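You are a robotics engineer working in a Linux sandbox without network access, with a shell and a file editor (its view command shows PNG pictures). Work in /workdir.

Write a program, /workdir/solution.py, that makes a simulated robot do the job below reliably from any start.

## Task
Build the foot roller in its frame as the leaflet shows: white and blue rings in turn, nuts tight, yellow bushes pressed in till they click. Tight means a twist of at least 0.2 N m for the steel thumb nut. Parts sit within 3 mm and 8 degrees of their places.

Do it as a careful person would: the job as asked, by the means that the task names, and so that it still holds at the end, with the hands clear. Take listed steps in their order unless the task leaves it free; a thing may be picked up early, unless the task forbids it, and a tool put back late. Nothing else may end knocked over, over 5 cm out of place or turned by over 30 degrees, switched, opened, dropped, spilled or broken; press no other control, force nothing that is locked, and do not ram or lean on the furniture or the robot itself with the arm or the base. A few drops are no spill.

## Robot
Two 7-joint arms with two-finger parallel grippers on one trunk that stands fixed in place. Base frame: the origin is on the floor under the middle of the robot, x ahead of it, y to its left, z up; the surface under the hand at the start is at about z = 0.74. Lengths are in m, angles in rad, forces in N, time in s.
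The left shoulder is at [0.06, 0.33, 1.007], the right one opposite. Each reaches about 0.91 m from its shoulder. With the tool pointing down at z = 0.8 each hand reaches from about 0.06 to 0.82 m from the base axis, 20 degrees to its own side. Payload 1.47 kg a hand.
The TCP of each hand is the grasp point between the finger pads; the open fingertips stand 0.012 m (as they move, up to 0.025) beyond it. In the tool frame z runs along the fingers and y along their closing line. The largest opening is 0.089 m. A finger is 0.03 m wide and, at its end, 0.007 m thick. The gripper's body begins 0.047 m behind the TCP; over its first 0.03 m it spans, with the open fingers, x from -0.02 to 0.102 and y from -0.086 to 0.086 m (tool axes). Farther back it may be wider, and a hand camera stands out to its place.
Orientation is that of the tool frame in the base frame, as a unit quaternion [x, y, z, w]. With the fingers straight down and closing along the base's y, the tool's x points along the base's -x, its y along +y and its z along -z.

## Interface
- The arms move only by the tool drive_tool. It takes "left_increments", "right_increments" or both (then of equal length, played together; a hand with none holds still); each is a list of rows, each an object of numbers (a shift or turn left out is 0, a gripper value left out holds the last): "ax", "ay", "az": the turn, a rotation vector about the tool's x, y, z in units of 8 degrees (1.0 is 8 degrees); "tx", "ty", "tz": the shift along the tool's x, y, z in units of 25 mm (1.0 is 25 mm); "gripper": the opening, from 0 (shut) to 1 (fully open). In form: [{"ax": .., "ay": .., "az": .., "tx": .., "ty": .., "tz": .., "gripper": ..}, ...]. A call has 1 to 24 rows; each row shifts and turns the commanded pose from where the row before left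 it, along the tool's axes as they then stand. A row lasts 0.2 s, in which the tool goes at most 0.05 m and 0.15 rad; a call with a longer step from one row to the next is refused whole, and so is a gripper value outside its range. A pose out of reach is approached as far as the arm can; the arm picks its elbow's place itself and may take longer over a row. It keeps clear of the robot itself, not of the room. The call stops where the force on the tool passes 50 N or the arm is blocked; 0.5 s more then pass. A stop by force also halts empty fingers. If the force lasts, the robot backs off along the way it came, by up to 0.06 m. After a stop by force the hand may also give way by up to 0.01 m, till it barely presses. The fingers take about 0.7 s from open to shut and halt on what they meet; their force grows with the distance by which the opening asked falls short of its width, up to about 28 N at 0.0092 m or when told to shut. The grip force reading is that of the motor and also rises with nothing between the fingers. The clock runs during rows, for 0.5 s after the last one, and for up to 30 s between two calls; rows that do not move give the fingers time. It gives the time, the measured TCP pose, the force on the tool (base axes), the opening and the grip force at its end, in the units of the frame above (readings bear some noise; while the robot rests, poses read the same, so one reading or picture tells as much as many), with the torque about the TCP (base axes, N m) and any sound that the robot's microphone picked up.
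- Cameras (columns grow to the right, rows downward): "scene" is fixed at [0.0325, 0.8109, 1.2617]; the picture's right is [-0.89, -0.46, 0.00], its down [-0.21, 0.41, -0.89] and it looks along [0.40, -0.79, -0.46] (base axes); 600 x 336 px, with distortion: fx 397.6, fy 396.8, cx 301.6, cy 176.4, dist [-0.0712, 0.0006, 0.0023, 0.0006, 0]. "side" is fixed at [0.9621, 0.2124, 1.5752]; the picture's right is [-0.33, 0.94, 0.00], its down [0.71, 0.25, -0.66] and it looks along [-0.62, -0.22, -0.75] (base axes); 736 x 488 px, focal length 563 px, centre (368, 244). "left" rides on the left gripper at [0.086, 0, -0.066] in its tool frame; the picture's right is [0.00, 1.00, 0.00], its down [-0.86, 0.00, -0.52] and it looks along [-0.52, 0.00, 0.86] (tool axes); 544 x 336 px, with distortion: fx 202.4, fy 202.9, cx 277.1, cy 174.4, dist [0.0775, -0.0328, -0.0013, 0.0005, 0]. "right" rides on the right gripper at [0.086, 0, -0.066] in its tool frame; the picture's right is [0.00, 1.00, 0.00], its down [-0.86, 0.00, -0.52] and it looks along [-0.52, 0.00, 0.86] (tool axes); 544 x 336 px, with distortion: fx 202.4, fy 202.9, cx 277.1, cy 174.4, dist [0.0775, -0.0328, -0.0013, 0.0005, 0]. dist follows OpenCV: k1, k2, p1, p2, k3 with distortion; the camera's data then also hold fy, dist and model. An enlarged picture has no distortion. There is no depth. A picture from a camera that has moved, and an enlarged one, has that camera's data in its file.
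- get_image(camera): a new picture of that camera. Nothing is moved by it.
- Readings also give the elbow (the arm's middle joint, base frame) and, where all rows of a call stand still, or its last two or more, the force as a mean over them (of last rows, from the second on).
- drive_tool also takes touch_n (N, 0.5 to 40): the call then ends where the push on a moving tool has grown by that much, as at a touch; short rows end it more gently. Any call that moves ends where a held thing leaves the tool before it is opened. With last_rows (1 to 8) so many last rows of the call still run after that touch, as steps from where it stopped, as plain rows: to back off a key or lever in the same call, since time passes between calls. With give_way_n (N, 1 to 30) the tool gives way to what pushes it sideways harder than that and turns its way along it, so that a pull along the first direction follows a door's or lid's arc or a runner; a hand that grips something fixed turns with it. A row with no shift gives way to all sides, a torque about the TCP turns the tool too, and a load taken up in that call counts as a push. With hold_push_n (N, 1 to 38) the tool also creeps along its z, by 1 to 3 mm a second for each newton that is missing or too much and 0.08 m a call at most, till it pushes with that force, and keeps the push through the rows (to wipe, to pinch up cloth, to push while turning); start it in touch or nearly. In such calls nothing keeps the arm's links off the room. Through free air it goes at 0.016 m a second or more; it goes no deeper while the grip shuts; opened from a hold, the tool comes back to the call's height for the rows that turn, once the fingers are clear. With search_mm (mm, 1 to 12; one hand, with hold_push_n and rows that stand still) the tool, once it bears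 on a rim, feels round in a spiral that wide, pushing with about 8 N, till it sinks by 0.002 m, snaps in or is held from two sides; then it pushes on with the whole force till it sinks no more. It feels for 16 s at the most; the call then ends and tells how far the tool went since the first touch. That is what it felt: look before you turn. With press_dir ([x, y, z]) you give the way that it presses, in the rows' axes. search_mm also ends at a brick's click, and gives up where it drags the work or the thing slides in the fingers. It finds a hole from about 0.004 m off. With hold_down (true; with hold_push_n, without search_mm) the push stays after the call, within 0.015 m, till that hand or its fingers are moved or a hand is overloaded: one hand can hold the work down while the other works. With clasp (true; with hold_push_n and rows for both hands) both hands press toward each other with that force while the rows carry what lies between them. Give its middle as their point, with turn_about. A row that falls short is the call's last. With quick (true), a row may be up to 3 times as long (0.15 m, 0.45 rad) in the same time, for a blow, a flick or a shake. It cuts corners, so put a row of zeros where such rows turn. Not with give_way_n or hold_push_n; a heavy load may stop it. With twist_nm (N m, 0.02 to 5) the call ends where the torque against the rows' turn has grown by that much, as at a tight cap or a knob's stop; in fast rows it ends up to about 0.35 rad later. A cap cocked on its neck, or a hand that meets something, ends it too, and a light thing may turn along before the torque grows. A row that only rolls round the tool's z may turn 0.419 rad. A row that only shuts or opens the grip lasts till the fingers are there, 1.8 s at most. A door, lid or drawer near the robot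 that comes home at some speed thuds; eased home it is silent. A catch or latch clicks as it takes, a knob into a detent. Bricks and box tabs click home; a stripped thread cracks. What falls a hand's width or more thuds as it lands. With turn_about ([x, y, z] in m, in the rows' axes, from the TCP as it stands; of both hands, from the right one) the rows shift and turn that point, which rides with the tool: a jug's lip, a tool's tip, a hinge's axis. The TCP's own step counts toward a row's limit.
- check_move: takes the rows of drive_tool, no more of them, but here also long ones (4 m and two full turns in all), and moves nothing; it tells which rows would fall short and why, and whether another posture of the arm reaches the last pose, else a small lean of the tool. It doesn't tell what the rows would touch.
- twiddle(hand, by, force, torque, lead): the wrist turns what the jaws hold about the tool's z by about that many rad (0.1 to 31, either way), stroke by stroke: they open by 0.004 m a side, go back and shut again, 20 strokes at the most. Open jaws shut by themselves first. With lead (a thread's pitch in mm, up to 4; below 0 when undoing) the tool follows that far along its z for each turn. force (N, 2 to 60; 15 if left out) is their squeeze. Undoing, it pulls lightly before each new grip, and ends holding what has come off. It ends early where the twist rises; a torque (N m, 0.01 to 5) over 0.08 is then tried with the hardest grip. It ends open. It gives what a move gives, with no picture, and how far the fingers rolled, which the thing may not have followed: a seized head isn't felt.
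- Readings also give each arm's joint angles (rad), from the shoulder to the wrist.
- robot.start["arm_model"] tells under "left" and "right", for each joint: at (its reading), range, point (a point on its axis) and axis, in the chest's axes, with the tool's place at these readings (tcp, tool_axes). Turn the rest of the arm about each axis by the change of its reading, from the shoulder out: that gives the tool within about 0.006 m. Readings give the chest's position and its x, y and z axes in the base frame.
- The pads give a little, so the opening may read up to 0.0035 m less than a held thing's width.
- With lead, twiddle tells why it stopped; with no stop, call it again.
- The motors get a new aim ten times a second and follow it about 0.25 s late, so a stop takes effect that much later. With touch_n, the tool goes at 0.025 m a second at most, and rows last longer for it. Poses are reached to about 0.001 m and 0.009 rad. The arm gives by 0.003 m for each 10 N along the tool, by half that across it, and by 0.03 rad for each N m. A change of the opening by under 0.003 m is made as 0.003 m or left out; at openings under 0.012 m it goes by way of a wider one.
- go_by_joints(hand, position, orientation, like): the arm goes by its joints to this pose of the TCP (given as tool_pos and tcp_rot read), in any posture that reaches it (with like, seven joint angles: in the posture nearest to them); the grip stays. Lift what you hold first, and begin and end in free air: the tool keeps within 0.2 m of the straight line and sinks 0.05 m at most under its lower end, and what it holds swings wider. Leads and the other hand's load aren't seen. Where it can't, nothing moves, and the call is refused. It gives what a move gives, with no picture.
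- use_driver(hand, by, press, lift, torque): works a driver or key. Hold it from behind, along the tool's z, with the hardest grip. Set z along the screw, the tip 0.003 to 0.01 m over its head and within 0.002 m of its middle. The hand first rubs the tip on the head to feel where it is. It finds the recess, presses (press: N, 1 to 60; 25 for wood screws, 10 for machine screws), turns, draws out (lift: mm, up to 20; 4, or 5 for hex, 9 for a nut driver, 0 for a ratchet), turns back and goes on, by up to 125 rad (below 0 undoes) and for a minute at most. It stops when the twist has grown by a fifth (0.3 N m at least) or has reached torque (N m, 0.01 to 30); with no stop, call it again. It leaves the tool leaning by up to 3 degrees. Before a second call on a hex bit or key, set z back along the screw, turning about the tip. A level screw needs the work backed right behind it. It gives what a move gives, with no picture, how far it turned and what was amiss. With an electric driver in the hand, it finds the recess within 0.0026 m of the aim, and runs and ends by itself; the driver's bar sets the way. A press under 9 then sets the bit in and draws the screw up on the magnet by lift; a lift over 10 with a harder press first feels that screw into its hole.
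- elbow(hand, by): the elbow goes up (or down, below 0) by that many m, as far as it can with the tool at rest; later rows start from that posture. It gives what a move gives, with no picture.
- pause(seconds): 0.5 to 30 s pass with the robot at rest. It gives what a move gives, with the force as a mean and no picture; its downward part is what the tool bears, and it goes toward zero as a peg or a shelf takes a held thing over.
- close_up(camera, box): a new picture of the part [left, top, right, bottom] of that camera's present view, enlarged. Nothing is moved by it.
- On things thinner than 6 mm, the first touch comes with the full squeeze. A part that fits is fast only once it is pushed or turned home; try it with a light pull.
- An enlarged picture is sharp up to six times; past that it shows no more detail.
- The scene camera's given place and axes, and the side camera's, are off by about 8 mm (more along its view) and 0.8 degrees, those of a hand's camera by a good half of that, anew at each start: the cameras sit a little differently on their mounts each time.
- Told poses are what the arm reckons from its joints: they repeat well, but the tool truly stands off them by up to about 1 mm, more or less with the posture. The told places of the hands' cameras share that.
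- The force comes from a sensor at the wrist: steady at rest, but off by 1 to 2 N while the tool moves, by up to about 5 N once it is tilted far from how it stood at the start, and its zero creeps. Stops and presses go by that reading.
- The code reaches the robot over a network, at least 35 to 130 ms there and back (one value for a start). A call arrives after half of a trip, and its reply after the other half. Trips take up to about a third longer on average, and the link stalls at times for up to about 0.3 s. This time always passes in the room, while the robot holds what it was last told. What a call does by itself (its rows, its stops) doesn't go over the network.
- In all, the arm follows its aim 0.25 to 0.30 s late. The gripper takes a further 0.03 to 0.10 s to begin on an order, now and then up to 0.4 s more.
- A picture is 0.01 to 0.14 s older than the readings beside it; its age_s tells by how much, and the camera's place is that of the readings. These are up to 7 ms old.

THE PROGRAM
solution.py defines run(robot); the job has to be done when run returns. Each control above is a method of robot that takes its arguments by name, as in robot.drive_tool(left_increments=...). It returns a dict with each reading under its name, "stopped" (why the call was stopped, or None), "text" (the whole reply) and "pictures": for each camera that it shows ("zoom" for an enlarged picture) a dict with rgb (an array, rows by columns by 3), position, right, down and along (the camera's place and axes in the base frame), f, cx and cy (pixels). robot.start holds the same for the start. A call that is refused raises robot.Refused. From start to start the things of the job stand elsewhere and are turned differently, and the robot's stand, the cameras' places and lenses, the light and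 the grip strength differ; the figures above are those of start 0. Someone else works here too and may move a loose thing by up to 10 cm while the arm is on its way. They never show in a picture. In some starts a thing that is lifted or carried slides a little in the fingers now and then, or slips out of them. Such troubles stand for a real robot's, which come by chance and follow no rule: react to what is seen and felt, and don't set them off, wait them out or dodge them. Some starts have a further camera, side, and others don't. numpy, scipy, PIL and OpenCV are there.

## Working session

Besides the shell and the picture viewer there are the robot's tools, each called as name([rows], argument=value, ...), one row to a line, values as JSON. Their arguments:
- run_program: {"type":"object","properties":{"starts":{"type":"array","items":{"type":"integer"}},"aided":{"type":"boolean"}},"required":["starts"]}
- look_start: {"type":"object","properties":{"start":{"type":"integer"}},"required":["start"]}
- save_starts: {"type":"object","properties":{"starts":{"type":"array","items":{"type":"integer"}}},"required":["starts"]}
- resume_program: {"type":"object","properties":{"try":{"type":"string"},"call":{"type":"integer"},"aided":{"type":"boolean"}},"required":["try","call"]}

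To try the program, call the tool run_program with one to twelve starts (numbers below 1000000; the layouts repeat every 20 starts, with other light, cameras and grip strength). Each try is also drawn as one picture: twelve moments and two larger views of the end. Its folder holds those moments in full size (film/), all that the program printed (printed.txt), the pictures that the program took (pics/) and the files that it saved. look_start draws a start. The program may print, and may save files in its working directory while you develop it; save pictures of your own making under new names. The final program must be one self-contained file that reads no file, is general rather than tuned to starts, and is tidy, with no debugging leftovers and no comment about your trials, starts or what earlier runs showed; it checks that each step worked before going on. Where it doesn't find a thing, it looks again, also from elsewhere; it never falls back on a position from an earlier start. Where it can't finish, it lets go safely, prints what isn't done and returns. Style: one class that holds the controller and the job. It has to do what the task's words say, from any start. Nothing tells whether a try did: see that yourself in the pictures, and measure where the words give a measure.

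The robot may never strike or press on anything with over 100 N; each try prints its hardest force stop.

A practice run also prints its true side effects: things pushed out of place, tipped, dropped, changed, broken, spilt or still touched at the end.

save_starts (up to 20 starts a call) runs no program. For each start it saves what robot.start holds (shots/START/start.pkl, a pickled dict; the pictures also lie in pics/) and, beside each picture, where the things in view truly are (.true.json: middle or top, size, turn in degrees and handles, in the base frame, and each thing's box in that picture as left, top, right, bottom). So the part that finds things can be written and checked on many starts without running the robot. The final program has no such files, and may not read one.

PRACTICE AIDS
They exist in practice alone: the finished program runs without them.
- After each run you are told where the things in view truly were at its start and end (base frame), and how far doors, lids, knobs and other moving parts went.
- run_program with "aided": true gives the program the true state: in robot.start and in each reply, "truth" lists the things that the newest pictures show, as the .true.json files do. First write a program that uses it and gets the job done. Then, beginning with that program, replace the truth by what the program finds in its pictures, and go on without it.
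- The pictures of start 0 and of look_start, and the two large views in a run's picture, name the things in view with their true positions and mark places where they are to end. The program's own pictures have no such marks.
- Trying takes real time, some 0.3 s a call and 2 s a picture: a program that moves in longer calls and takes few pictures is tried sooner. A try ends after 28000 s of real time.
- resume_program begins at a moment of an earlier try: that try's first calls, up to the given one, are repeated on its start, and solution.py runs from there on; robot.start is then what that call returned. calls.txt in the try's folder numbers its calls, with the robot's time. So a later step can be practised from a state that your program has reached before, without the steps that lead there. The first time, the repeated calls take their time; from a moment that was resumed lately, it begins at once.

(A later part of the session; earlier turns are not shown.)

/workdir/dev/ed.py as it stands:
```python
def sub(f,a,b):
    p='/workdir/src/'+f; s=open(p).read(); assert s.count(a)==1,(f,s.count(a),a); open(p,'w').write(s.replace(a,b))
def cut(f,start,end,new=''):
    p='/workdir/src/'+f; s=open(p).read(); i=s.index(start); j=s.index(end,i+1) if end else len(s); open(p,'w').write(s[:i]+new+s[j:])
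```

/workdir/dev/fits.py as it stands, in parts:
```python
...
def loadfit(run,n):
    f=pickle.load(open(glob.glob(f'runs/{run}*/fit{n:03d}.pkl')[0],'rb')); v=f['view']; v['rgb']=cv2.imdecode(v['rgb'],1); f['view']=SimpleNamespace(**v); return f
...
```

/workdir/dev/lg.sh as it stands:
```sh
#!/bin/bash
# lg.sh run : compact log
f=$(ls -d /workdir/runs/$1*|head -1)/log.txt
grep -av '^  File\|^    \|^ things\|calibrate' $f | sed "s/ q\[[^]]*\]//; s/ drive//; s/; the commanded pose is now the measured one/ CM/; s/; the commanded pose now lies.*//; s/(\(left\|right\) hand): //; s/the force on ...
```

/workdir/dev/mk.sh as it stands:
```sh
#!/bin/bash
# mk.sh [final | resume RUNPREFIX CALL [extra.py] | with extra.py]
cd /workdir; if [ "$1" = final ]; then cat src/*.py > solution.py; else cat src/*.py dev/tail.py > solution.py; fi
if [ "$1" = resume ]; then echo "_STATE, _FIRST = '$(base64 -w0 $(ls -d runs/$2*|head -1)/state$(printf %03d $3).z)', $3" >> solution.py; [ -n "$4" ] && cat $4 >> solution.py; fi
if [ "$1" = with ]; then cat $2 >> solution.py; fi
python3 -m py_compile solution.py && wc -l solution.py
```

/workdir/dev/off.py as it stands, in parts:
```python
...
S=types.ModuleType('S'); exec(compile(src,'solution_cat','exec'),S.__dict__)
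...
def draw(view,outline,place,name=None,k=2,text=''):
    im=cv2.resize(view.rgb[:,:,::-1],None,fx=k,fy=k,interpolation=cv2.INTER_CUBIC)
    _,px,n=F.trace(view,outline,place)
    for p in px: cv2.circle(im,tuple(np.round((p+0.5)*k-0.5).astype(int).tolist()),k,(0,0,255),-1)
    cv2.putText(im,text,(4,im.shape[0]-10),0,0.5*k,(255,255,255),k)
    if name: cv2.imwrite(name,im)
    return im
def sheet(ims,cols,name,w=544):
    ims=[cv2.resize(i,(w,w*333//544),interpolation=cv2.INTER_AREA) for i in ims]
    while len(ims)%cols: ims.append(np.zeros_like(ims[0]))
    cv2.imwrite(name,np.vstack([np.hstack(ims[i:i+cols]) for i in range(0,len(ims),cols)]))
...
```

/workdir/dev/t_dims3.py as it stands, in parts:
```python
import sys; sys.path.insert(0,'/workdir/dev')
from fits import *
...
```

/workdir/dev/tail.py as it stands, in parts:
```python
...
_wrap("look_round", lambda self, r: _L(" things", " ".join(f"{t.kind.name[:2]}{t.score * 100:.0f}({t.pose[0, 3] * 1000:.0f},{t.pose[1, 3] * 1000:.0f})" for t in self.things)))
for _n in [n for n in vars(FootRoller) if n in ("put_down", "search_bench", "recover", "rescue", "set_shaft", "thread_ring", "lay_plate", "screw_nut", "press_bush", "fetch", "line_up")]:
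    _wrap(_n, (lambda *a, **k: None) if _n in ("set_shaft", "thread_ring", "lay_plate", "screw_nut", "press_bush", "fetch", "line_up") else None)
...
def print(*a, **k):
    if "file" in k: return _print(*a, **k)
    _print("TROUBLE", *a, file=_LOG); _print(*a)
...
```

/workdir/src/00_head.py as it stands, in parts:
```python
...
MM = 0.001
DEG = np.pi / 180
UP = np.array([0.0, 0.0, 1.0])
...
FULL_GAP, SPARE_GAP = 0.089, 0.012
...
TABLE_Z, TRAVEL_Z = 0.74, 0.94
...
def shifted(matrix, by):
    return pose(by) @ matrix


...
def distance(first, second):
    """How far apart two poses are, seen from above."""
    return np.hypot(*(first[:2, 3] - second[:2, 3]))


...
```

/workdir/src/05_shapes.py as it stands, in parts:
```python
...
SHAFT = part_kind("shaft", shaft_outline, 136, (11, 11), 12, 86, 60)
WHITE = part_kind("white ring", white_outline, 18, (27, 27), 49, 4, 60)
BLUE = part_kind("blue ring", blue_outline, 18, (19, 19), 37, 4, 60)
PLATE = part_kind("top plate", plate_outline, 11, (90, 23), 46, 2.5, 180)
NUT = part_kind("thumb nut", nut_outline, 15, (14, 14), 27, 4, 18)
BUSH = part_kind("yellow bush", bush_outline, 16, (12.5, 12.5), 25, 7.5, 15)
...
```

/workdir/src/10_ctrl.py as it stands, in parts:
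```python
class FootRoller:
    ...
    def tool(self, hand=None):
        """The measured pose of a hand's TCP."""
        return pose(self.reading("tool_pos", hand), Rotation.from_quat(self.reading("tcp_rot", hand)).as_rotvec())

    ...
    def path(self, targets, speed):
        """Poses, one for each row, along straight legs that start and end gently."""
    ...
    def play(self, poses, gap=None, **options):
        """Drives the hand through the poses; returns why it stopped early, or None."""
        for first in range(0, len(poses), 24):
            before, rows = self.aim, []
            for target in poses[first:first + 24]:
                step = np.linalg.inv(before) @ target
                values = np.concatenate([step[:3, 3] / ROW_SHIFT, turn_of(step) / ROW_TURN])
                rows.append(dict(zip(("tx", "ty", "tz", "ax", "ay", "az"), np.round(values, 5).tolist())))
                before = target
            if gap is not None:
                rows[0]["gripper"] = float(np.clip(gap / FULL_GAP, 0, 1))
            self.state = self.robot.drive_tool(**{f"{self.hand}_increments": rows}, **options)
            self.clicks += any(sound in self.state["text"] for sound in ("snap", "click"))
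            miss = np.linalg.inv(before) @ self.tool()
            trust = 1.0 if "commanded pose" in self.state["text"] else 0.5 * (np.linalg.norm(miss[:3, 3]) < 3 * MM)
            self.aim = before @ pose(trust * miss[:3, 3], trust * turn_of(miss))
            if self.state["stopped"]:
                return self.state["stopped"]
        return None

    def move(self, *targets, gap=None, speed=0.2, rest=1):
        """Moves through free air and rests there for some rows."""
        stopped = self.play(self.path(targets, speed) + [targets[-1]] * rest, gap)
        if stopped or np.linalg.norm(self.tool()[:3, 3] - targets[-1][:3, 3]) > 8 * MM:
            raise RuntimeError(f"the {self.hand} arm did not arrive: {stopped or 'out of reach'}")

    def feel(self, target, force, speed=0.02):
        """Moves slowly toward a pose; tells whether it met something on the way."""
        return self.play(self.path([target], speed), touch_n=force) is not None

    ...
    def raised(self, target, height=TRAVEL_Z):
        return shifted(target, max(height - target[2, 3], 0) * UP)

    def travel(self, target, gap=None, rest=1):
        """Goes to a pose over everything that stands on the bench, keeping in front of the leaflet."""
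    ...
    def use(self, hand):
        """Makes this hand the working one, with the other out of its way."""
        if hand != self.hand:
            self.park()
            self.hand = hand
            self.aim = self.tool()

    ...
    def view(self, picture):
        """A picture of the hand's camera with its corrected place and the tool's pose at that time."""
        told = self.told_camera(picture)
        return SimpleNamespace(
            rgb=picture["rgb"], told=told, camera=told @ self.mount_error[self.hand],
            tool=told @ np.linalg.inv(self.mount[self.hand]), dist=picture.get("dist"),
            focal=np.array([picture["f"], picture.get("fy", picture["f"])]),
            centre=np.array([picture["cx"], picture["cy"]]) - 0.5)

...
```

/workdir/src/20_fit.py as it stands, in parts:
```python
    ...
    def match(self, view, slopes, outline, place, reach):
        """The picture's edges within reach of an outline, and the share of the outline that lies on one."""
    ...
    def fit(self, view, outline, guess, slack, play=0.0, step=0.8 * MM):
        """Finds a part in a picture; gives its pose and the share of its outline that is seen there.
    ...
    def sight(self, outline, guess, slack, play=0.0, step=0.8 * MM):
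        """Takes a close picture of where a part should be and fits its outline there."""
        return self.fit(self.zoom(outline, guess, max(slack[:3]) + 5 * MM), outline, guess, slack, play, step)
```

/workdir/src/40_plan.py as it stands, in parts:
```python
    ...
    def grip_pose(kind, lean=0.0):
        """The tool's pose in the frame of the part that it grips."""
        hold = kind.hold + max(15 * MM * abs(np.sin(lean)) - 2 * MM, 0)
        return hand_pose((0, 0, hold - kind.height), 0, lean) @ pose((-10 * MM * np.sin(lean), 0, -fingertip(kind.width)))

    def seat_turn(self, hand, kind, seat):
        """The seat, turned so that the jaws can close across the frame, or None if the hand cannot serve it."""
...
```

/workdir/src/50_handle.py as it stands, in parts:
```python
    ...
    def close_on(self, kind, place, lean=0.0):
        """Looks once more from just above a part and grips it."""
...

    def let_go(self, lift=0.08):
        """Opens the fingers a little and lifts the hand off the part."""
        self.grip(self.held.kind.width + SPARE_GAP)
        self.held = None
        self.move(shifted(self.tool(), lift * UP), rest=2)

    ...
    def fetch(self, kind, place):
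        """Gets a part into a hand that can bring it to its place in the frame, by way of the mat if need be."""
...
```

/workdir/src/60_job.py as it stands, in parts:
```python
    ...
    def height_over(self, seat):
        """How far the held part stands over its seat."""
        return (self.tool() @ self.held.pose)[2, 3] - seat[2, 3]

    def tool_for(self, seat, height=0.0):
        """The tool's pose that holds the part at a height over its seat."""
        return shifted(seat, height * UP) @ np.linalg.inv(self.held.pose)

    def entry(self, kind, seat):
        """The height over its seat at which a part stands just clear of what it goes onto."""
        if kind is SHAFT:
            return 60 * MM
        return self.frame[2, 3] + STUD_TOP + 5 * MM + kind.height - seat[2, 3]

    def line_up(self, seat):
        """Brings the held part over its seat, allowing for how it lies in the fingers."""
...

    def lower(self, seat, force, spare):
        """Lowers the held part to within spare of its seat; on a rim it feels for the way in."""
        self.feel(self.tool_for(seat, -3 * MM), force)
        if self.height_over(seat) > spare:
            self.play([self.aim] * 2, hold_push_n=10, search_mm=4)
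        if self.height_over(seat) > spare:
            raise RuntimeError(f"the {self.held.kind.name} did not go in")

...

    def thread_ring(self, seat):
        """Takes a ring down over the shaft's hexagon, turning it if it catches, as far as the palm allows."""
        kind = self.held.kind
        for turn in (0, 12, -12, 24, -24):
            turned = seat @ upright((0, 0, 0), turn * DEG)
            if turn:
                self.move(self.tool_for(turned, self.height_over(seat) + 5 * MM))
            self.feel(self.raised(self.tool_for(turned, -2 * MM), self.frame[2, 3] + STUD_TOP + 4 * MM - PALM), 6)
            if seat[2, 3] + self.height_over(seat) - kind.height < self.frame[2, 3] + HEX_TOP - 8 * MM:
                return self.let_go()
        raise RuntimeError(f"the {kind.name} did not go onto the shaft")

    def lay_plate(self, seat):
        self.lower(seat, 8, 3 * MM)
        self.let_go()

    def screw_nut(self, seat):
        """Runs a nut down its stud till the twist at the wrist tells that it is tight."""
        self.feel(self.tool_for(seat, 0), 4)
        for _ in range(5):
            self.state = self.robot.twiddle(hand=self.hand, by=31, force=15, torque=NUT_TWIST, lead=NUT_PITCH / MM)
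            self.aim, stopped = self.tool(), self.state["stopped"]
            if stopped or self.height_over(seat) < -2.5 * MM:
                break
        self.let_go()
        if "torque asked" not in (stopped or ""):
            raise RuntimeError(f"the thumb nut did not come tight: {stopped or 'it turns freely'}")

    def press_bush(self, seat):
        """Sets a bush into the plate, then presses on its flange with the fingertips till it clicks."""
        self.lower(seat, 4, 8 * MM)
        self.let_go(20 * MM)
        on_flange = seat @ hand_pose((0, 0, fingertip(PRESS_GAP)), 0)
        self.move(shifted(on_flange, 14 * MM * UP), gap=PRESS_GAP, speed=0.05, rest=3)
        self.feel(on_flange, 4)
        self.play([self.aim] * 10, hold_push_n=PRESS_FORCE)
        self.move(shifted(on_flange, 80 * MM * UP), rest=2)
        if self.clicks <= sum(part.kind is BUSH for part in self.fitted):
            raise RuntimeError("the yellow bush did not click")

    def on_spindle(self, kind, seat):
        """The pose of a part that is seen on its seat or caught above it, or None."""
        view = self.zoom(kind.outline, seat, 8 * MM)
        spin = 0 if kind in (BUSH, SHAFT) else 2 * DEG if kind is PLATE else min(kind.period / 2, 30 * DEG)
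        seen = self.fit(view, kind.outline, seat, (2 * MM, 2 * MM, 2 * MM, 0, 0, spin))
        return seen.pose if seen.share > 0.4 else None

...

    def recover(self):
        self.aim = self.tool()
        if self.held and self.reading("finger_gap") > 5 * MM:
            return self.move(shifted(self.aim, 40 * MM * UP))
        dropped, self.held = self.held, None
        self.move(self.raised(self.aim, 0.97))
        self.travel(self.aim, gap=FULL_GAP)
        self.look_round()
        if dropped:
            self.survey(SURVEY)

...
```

```bash
cd /workdir && grep -a XX runs/016*/log.txt
```

```text
XX   -4    4   19 | read -0.30 -0.14  0.10  0.16 -0.00  0.12 | cam  0.20  0.67 -0.03  0.13 -0.08  0.03 | seen  0.37  0.56
XX   11  -16   39 | read  0.00  0.16  0.20  0.16 -0.16 -0.05 | cam  0.41  0.52 -0.09  0.13 -0.25 -0.01 | seen  0.57  0.58
XX  -38  -21   19 | read -0.10 -0.44  0.10  0.08 -0.08  0.12 | cam  0.58  0.15 -0.29  0.17 -0.19  0.21 | seen  0.58  0.21
XX   -7  -70   37 | read -0.20 -0.84  0.50  0.24 -0.08  0.12 | cam  0.30 -0.23  0.44  0.26 -0.17  0.19 | seen  0.50 -0.30
XX  -10  -16   12 | read -0.10 -0.84  0.00 -0.08 -0.08  0.28 | cam  0.72 -0.07 -0.23 -0.01 -0.15  0.29 | seen  0.69 -0.19
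XX   41   -4   20 | read  0.60 -0.84  0.10 -0.00 -0.16  0.12 | cam  1.20 -0.12 -0.16  0.08 -0.17  0.06 | seen  1.15 -0.18
XX    3   27   22 | read  0.70 -0.44  0.20  0.08 -0.08 -0.05 | cam  1.23  0.27  0.08  0.14 -0.14  0.02 | seen  1.26  0.12
XX    7  -14   30 | read -0.20 -0.54  0.00  0.08 -0.08  0.28 | cam  0.46  0.11 -0.47  0.12 -0.11  0.27 | seen  0.60  0.00
XX    1   -0    0 | read -0.10 -0.44 -0.10  0.08 -0.08  0.28 | cam  0.47  0.20 -0.46  0.13 -0.10  0.27 | seen  0.54  0.11
XX   -0   -1    2 | read -0.20 -0.14 -0.10  0.08 -0.08  0.28 | cam  0.37  0.60 -0.67  0.13 -0.11  0.27 | seen  0.51  0.54
XX    3   -3    3 | read  0.50 -0.44 -0.20  0.08 -0.08  0.28 | cam  0.86  0.21 -0.67  0.13 -0.11  0.27 | seen  0.95  0.11
XX   -1    1    3 | read  0.20 -0.34  0.50  0.08 -0.08  0.28 | cam  0.44  0.49  0.20  0.14 -0.13  0.27 | seen  0.91  0.33
XX    3    4    1 | read  0.10 -0.84  0.60  0.08 -0.08  0.28 | cam  0.56 -0.23  0.23  0.15 -0.11  0.28 | seen  0.63 -0.32
XX    1   -0    3 | read -0.00 -0.64  0.10  0.08 -0.08  0.28 | cam  0.46  0.16 -0.27  0.15 -0.11  0.29 | seen  0.55  0.04
```

```bash
cd /workdir && dev/lg.sh 013_start2 | grep -a -B9 -A12 "TROUBLE" | head -64 | cut -c1-140
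```

```text
  #287 r t568 r12 {touch_n: 3} p[366.0,-163.1,768.8] F[-0.5,0.3,0.6] g27.2 stop 12 TOUCH
  #288 r t570 r1  p[366.0,-163.1,768.8] F[-0.3,0.3,0.6] g39.2 
  #289 r t571 r6  p[367.0,-162.9,849.0] F[-0.2,0.2,0.5] g39.2 
  #290 r t577 r24  p[327.9,-188.3,939.4] F[-0.1,0.5,0.6] g88.8 
  #291 r t578 r3  p[324.4,-189.2,940.0] F[-0.2,0.4,0.7] g88.8 
 fit71 locate nut 1.00 d[0.9,1.0,0.3,0.0,0.0,9.8] at[370.9,-163.0,755.3]
 plan right yaw-98 lean0 room25 direct True
  #294 r t584 r18  p[371.1,-162.9,801.6] F[-0.1,0.3,0.5] g39.2 
 fit72 close_on nut 0.00 d[0.0,0.0,0.0,0.0,0.0,-0.0] at[370.9,-163.0,755.3]
TROUBLE the thumb nut is no longer where it was
RECOVER [] call 295
  #296 r t586 r8  p[370.4,-163.1,970.4] F[-0.2,0.3,0.3] g39.2 
  #297 r t588 r2  p[370.5,-163.1,970.3] F[-0.1,0.4,0.2] g88.8 
  #299 r t591 r9  p[278.3,-123.3,940.0] F[-0.2,0.3,0.5] g88.8 
 fit73 locate nut 0.99 d[-0.5,0.9,0.0,0.0,0.0,3.2] at[287.5,-115.1,755.0]
 plan right yaw-105 lean0 room30 direct True
  #302 r t596 r15  p[287.1,-115.0,802.4] F[-0.2,0.3,0.4] g39.2 
 fit74 close_on nut 1.00 d[0.5,-0.6,-0.6,0.0,0.0,0.0] at[286.8,-115.4,754.5]
  #304 r t597 r1  p[286.6,-115.0,786.4] F[0.0,0.6,0.3] g39.2 
  #305 r t599 r7 {touch_n: 6} p[286.9,-114.5,768.8] F[-0.1,0.4,0.4] g39.2 
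  #306 r t600 r1  p[287.0,-114.4,768.9] F[0.0,0.5,0.6] g27.2 
  #307 r t602 r6  p[287.2,-115.3,803.6] F[-0.2,0.3,-0.2] g27.2 
--
 fit83 check_held bush 0.81 d[1.3,-0.2,-0.6,-0.7,0.2,0.0] at[454.4,29.2,914.1]
  #351 r t992 r3  p[455.7,31.9,931.1] F[-0.1,0.3,0.1] g24.8 
  #352 r t994 r11 {touch_n: 4} p[455.3,31.1,902.9] F[-0.2,0.2,0.4] g24.8 stop 11 TOUCH
  #353 r t996 r1  p[455.3,31.1,902.9] F[-0.2,0.4,0.2] g36.8 
  #354 r t997 r3  p[454.9,32.1,922.8] F[-0.1,0.5,0.1] g36.8 
  #355 r t998 r4  p[455.6,30.6,923.9] F[-0.3,0.5,0.1] g12.8 
  #356 r t1000 r6 {touch_n: 4} p[455.7,30.7,911.3] F[-0.4,0.4,1.0] g12.8 stop 6 TOUCH
  #357 r t1004 r10 {hold_push_n: 36} p[457.4,31.6,910.1] F[-9.7,-11.1,35.5] g14.1 heard: snap
  #358 r t1004 r6  p[457.0,31.8,910.1] F[-0.1,0.2,1.5] g13.1 stop 2 the held thing left the tool CM
TROUBLE the right arm did not arrive: stop 2 the held thing left the tool CM
RECOVER [] call 358
  #359 r t1006 r5  p[456.9,31.4,970.3] F[-0.2,0.5,0.0] g13.1 
  #360 r t1008 r2  p[456.9,31.5,970.1] F[-0.2,0.4,0.1] g88.8 
  #362 r t1012 r14  p[354.7,-272.4,939.6] F[-0.1,0.4,0.4] g88.8 
 fit84 locate bush 0.98 d[0.8,0.3,0.3,0.0,0.0,0.0] at[272.8,-287.7,756.3]
 plan right yaw-135 lean0 room30 direct True
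  #365 r t1017 r16  p[272.7,-287.5,802.9] F[-0.2,0.5,0.2] g36.5 
 fit85 close_on bush 0.99 d[-0.2,-0.7,-0.1,0.0,0.0,0.0] at[272.4,-287.1,756.3]
  #367 r t1019 r1  p[272.3,-287.0,786.5] F[-0.2,0.5,0.3] g36.5 
  #368 r t1020 r6 {touch_n: 6} p[272.9,-287.1,772.4] F[-0.2,0.3,0.2] g36.5 
  #369 r t1022 r1  p[272.9,-287.1,772.4] F[-0.2,0.3,0.2] g24.3 
  #370 r t1024 r6  p[273.2,-287.1,807.7] F[-0.2,0.4,-0.1] g24.3 
  #371 r t1028 r13  p[355.1,108.5,807.2] F[0.2,0.4,0.0] g24.3 
  #372 r t1032 r15  p[454.8,30.5,930.7] F[-0.1,0.4,0.1] g24.3 
 fit86 check_held bush 0.77 d[2.3,-0.2,-0.5,-0.7,-0.1,-0.0] at[454.8,28.9,914.0]
  #374 r t1034 r3  p[454.9,33.0,931.0] F[-0.1,0.4,0.0] g24.3 
  #375 r t1036 r11 {touch_n: 4} p[455.5,33.0,921.0] F[-0.2,0.0,0.3] g24.3 stop 6 TOUCH
  #376 r t1053 r2 {hold_push_n: 10,search_mm: 4} p[454.0,32.8,917.2] F[2.1,-2.8,7.6] g24.3 the right tool went since the first touch: [-0.00
TROUBLE the yellow bush did not go in
RECOVER [] call 376
  #377 r t1055 r5  p[450.8,34.0,952.9] F[-0.1,0.4,0.1] g24.3 
  #378 r t1056 r4  p[451.9,34.1,926.6] F[-0.2,0.4,0.2] g24.3 
 fit87 check_held bush 0.72 d[0.0,0.0,0.2,-0.4,-0.5,-0.0] at[451.9,32.8,909.8]
  #380 r t1058 r3  p[451.9,34.0,926.7] F[-0.1,0.3,0.0] g24.3 
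  #381 r t1059 r11 {touch_n: 4} p[451.8,34.0,922.9] F[-0.4,0.2,0.7] g24.3 stop 4 TOUCH
  #382 r t1065 r2 {hold_push_n: 10,search_mm: 4} p[454.4,30.8,917.2] F[-0.1,0.5,0.8] g24.3 the right tool went since the first touch: [0.002
TROUBLE the yellow bush did not go in
RECOVER [] call 382
  #383 r t1067 r5  p[454.4,30.7,957.4] F[-0.3,0.5,0.0] g24.3 
  #384 r t1069 r4  p[455.5,33.0,930.6] F[-0.2,0.3,0.1] g24.3 
 fit88 check_held bush 0.76 d[-0.4,-0.0,0.5,0.0,-0.7,-0.0] at[455.7,31.6,914.1]
```

```bash
cd /workdir && python3 - <<'EOF'
import sys; sys.path.insert(0,'/workdir/dev')
from ed import *
sub('10_ctrl.py','''            trust = 1.0 if "commanded pose" in self.state["text"] else 0.5 * (np.linalg.norm(miss[:3, 3]) < 3 * MM)
''','''            trust = 1.0 if self.state["stopped"] or np.linalg.norm(miss[:3, 3]) > 2 * MM else 0.35
''')
sub('10_ctrl.py','''        stopped = self.play(self.path(targets, speed) + [targets[-1]] * rest, gap)
        if stopped or np.linalg.norm(self.tool()[:3, 3] - targets[-1][:3, 3]) > 8 * MM:
            raise RuntimeError(f"the {self.hand} arm did not arrive: {stopped or 'out of reach'}")
''','''        for legs, tolerance in ((targets, 3 * MM), (targets[-1:], 8 * MM)):
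            stopped = self.play(self.path(legs, speed) + [legs[-1]] * rest, gap)
            if stopped:
                raise RuntimeError(f"the {self.hand} arm {stopped}")
            if np.linalg.norm(self.tool()[:3, 3] - legs[-1][:3, 3]) < tolerance:
                return
        raise RuntimeError(f"the {self.hand} arm fell short of its aim")
''')
sub('10_ctrl.py','''            tool=told @ np.linalg.inv(self.mount[self.hand]), dist=picture.get("dist"),
''','''            tool=self.tool(), dist=picture.get("dist"),
''')
cut('60_job.py','    def lower(','    def thread_ring','''    def lower(self, seat, spare):
        """Lowers the held part to within spare of its seat; on a rim it feels for the way in."""
        self.feel(self.tool_for(seat, -3 * MM), 10)
        if self.height_over(seat) > spare:
            self.play([self.aim] * 2, hold_push_n=10, search_mm=4)
        if self.height_over(seat) > spare:
            raise RuntimeError(f"the {self.held.kind.name} did not go in")

    def set_down(self, seat):
        self.lower(seat, 4 * MM)
        self.let_go()

''')
cut('60_job.py','    def lay_plate','    def screw_nut')
sub('60_job.py','''        self.feel(self.tool_for(seat, 0), 4)
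''','''        self.lower(seat, 9 * MM)
''')
sub('60_job.py','self.lower(seat, 4, 8 * MM)','self.lower(seat, 7 * MM)')
sub('60_job.py','''        self.move(shifted(on_flange, 80 * MM * UP), rest=2)
''','''        self.move(shifted(on_flange, 70 * MM * UP), gap=BUSH.width + SPARE_GAP, rest=2)
''')
cut('60_job.py','    def on_spindle','    def recover','''    def seat(self, part):
        return self.seat_turn(self.hand, part.kind, self.frame @ part.pose)

    def on_spindle(self, part):
        """The pose of a part that is seen on its seat or caught above it, or None."""
        kind = part.kind
        if self.seat(part) is None:
            self.use("left" if self.hand == "right" else "right")
        seat = self.seat(part)
        over = self.raised(shifted(seat @ self.grip_pose(kind), 60 * MM * UP))
        if distance(over, self.aim) > 5 * MM or not -15 * MM < self.aim[2, 3] - over[2, 3] < 30 * MM:
            self.travel(over, kind.width + SPARE_GAP, rest=2)
        spin = 0 if kind in (BUSH, SHAFT) else 2 * DEG if kind is PLATE else kind.period / 2
        caught = 8 * MM if kind is SHAFT else (self.entry(kind, seat) - 5 * MM) / 2
        for height, slack in ((0, 2 * MM), (caught, caught)):
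            seen = self.sight(kind.outline, shifted(seat, height * UP), (2 * MM, 2 * MM, slack, 0, 0, spin), step=MM)
            if seen.share > 0.5:
                return seen.pose
        return None

    def sits(self, found, part):
        return found is not None and np.linalg.norm(found[:3, 3] - (self.frame @ part.pose)[:3, 3]) < 3 * MM

    def add(self, part):
        """Fetches a part and puts it in; after a mishap it looks how things stand and goes on from there."""
        kind = part.kind
        put_in = {WHITE.name: self.thread_ring, BLUE.name: self.thread_ring, NUT.name: self.screw_nut,
                  BUSH.name: self.press_bush}.get(kind.name, self.set_down)
        for attempt in range(5):
            try:
                found = self.on_spindle(part) if attempt and self.held is None else None
                if found is None:
                    if self.held is None:
                        self.fetch(kind, part.pose)
                    self.line_up(self.seat(part))
                elif kind in (NUT, BUSH) or not self.sits(found, part):
                    self.close_on(kind, found)
                if self.held is not None:
                    put_in(self.seat(part))
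                    found = self.on_spindle(part)
                if self.sits(found, part):
                    return self.fitted.append(part)
                print(f"the {kind.name} is not on its seat yet")
            except RuntimeError as trouble:
                print(trouble)
                self.recover()
        raise ValueError("gave up")

''')
sub('50_handle.py','''        self.move(shifted(self.tool(), lift * UP), rest=2)''','''        self.move(self.raised(shifted(self.tool(), lift * UP), height), rest=2)''')
sub('50_handle.py','''def let_go(self, lift=0.08):''','''def let_go(self, lift=0.06, height=TRAVEL_Z):''')
sub('60_job.py','self.let_go(20 * MM)','self.let_go(20 * MM, 0)')
EOF
sed -i 's/"set_shaft", "thread_ring", "lay_plate", "screw_nut", "press_bush", "fetch", "line_up")\]/)]/' dev/tail.py; grep -n "for _n in" -A1 dev/tail.py | cut -c1-150; dev/mk.sh
python3 -c "
import sys; sys.path.insert(0,'dev')
from fits import *
ims=[]
for n in (19,20):
    f=loadfit('013_start8',n); v=f['view']; ims.append(draw(v,S.shaft_outline,f['pose'],k=2))
sheet(ims,2,'dev/t1.png',w=800)"
```

```text
42:for _n in [n for n in vars(FootRoller) if n in ("put_down", "search_bench", "recover", "rescue", )]:
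43-    _wrap(_n, (lambda *a, **k: None) if _n in ("set_shaft", "thread_ring", "lay_plate", "screw_nut", "press_bush", "fetch", "line_up") else None)
1178 solution.py
```

View /workdir/dev/t1.png

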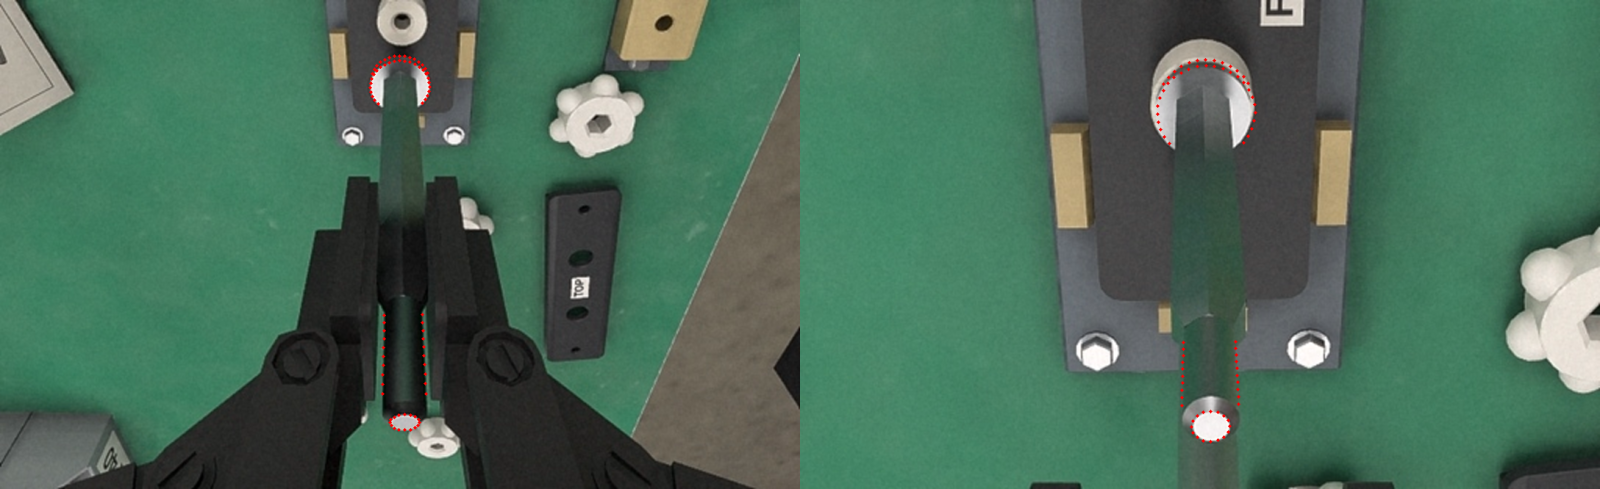

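```bash
cd /workdir && python3 - <<'EOF'
import sys; sys.path.insert(0,'/workdir/dev')
from ed import *
sub('60_job.py','''            seen = self.sight(kind.outline, shifted(seat, height * UP), (2 * MM, 2 * MM, slack, 0, 0, spin), step=MM)
''','''            seen = self.sight(kind.outline, shifted(seat, height * UP), (2 * MM, 2 * MM, slack, 0, 0, spin),
                              (0, 0, 0, 0.01, 0.01, 0), MM)
''')
sub('60_job.py','np.linalg.norm(found[:3, 3] - (self.frame @ part.pose)[:3, 3]) < 3 * MM','abs(found[2, 3] - (self.frame @ part.pose)[2, 3]) < 3 * MM')
EOF
cat > dev/st.py <<'EOF'
# st.py runprefix : per-run summary of troubles and unusual fits
import re,sys,glob
for d in sorted(glob.glob(f'/workdir/runs/{sys.argv[1]}*')):
    h=None; out=[]; step=''; last=''; n=0
    for l in open(d+'/log.txt',errors='ignore'):
        m=re.match(r'  #(\d+) \w+ ([lr]) t(\d+)',l)
        if m:
            h=m.group(2); n=m.group(1); t=m.group(3)
            if 'search_mm' in l: out.append(f'{step}:search#{n}')
            if 'heard' in l and 'bush' not in step: out.append(f"{step}:#{n} heard {l.split('heard: ')[1].split('|')[0].strip()}")
        if l.startswith('ADD'): w=l.split(); step=w[1]+(w[3] if w[2] in('top','thumb','yellow') else w[2])
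        m=re.match(r' fit(\d+) (check_held|on_spindle|close_on) \w+ ([\d.]+) d(\[.*?\])',l)
        if m:
            v=eval(m.group(4)); s=float(m.group(3))
            if s<0.56 or max(abs(v[0]),abs(v[1]))>2 or abs(v[2])>2.4 or max(map(abs,v[3:5]))>1.6: out.append(f"{step}:f{m.group(1)} {m.group(2)[:5]} {h} {s} {m.group(4).replace(' ','')}")
        if l.startswith('TROUBLE'): out.append(f"{step}:#{n} !{l[8:].strip()[:90]}")
        if l.startswith(('PUT_DOWN','SEARCH','RESCUE')): out.append(f"{step}:{l.split()[0].lower()}")
        if 'Error' in l: out.append(l.strip())
    print(d.split('/')[-1],'calls',n,'t',t,'|',' | '.join(out)[:int(sys.argv[2]) if len(sys.argv)>2 else 900])
EOF
dev/mk.sh
```

```text
1179 solution.py
```

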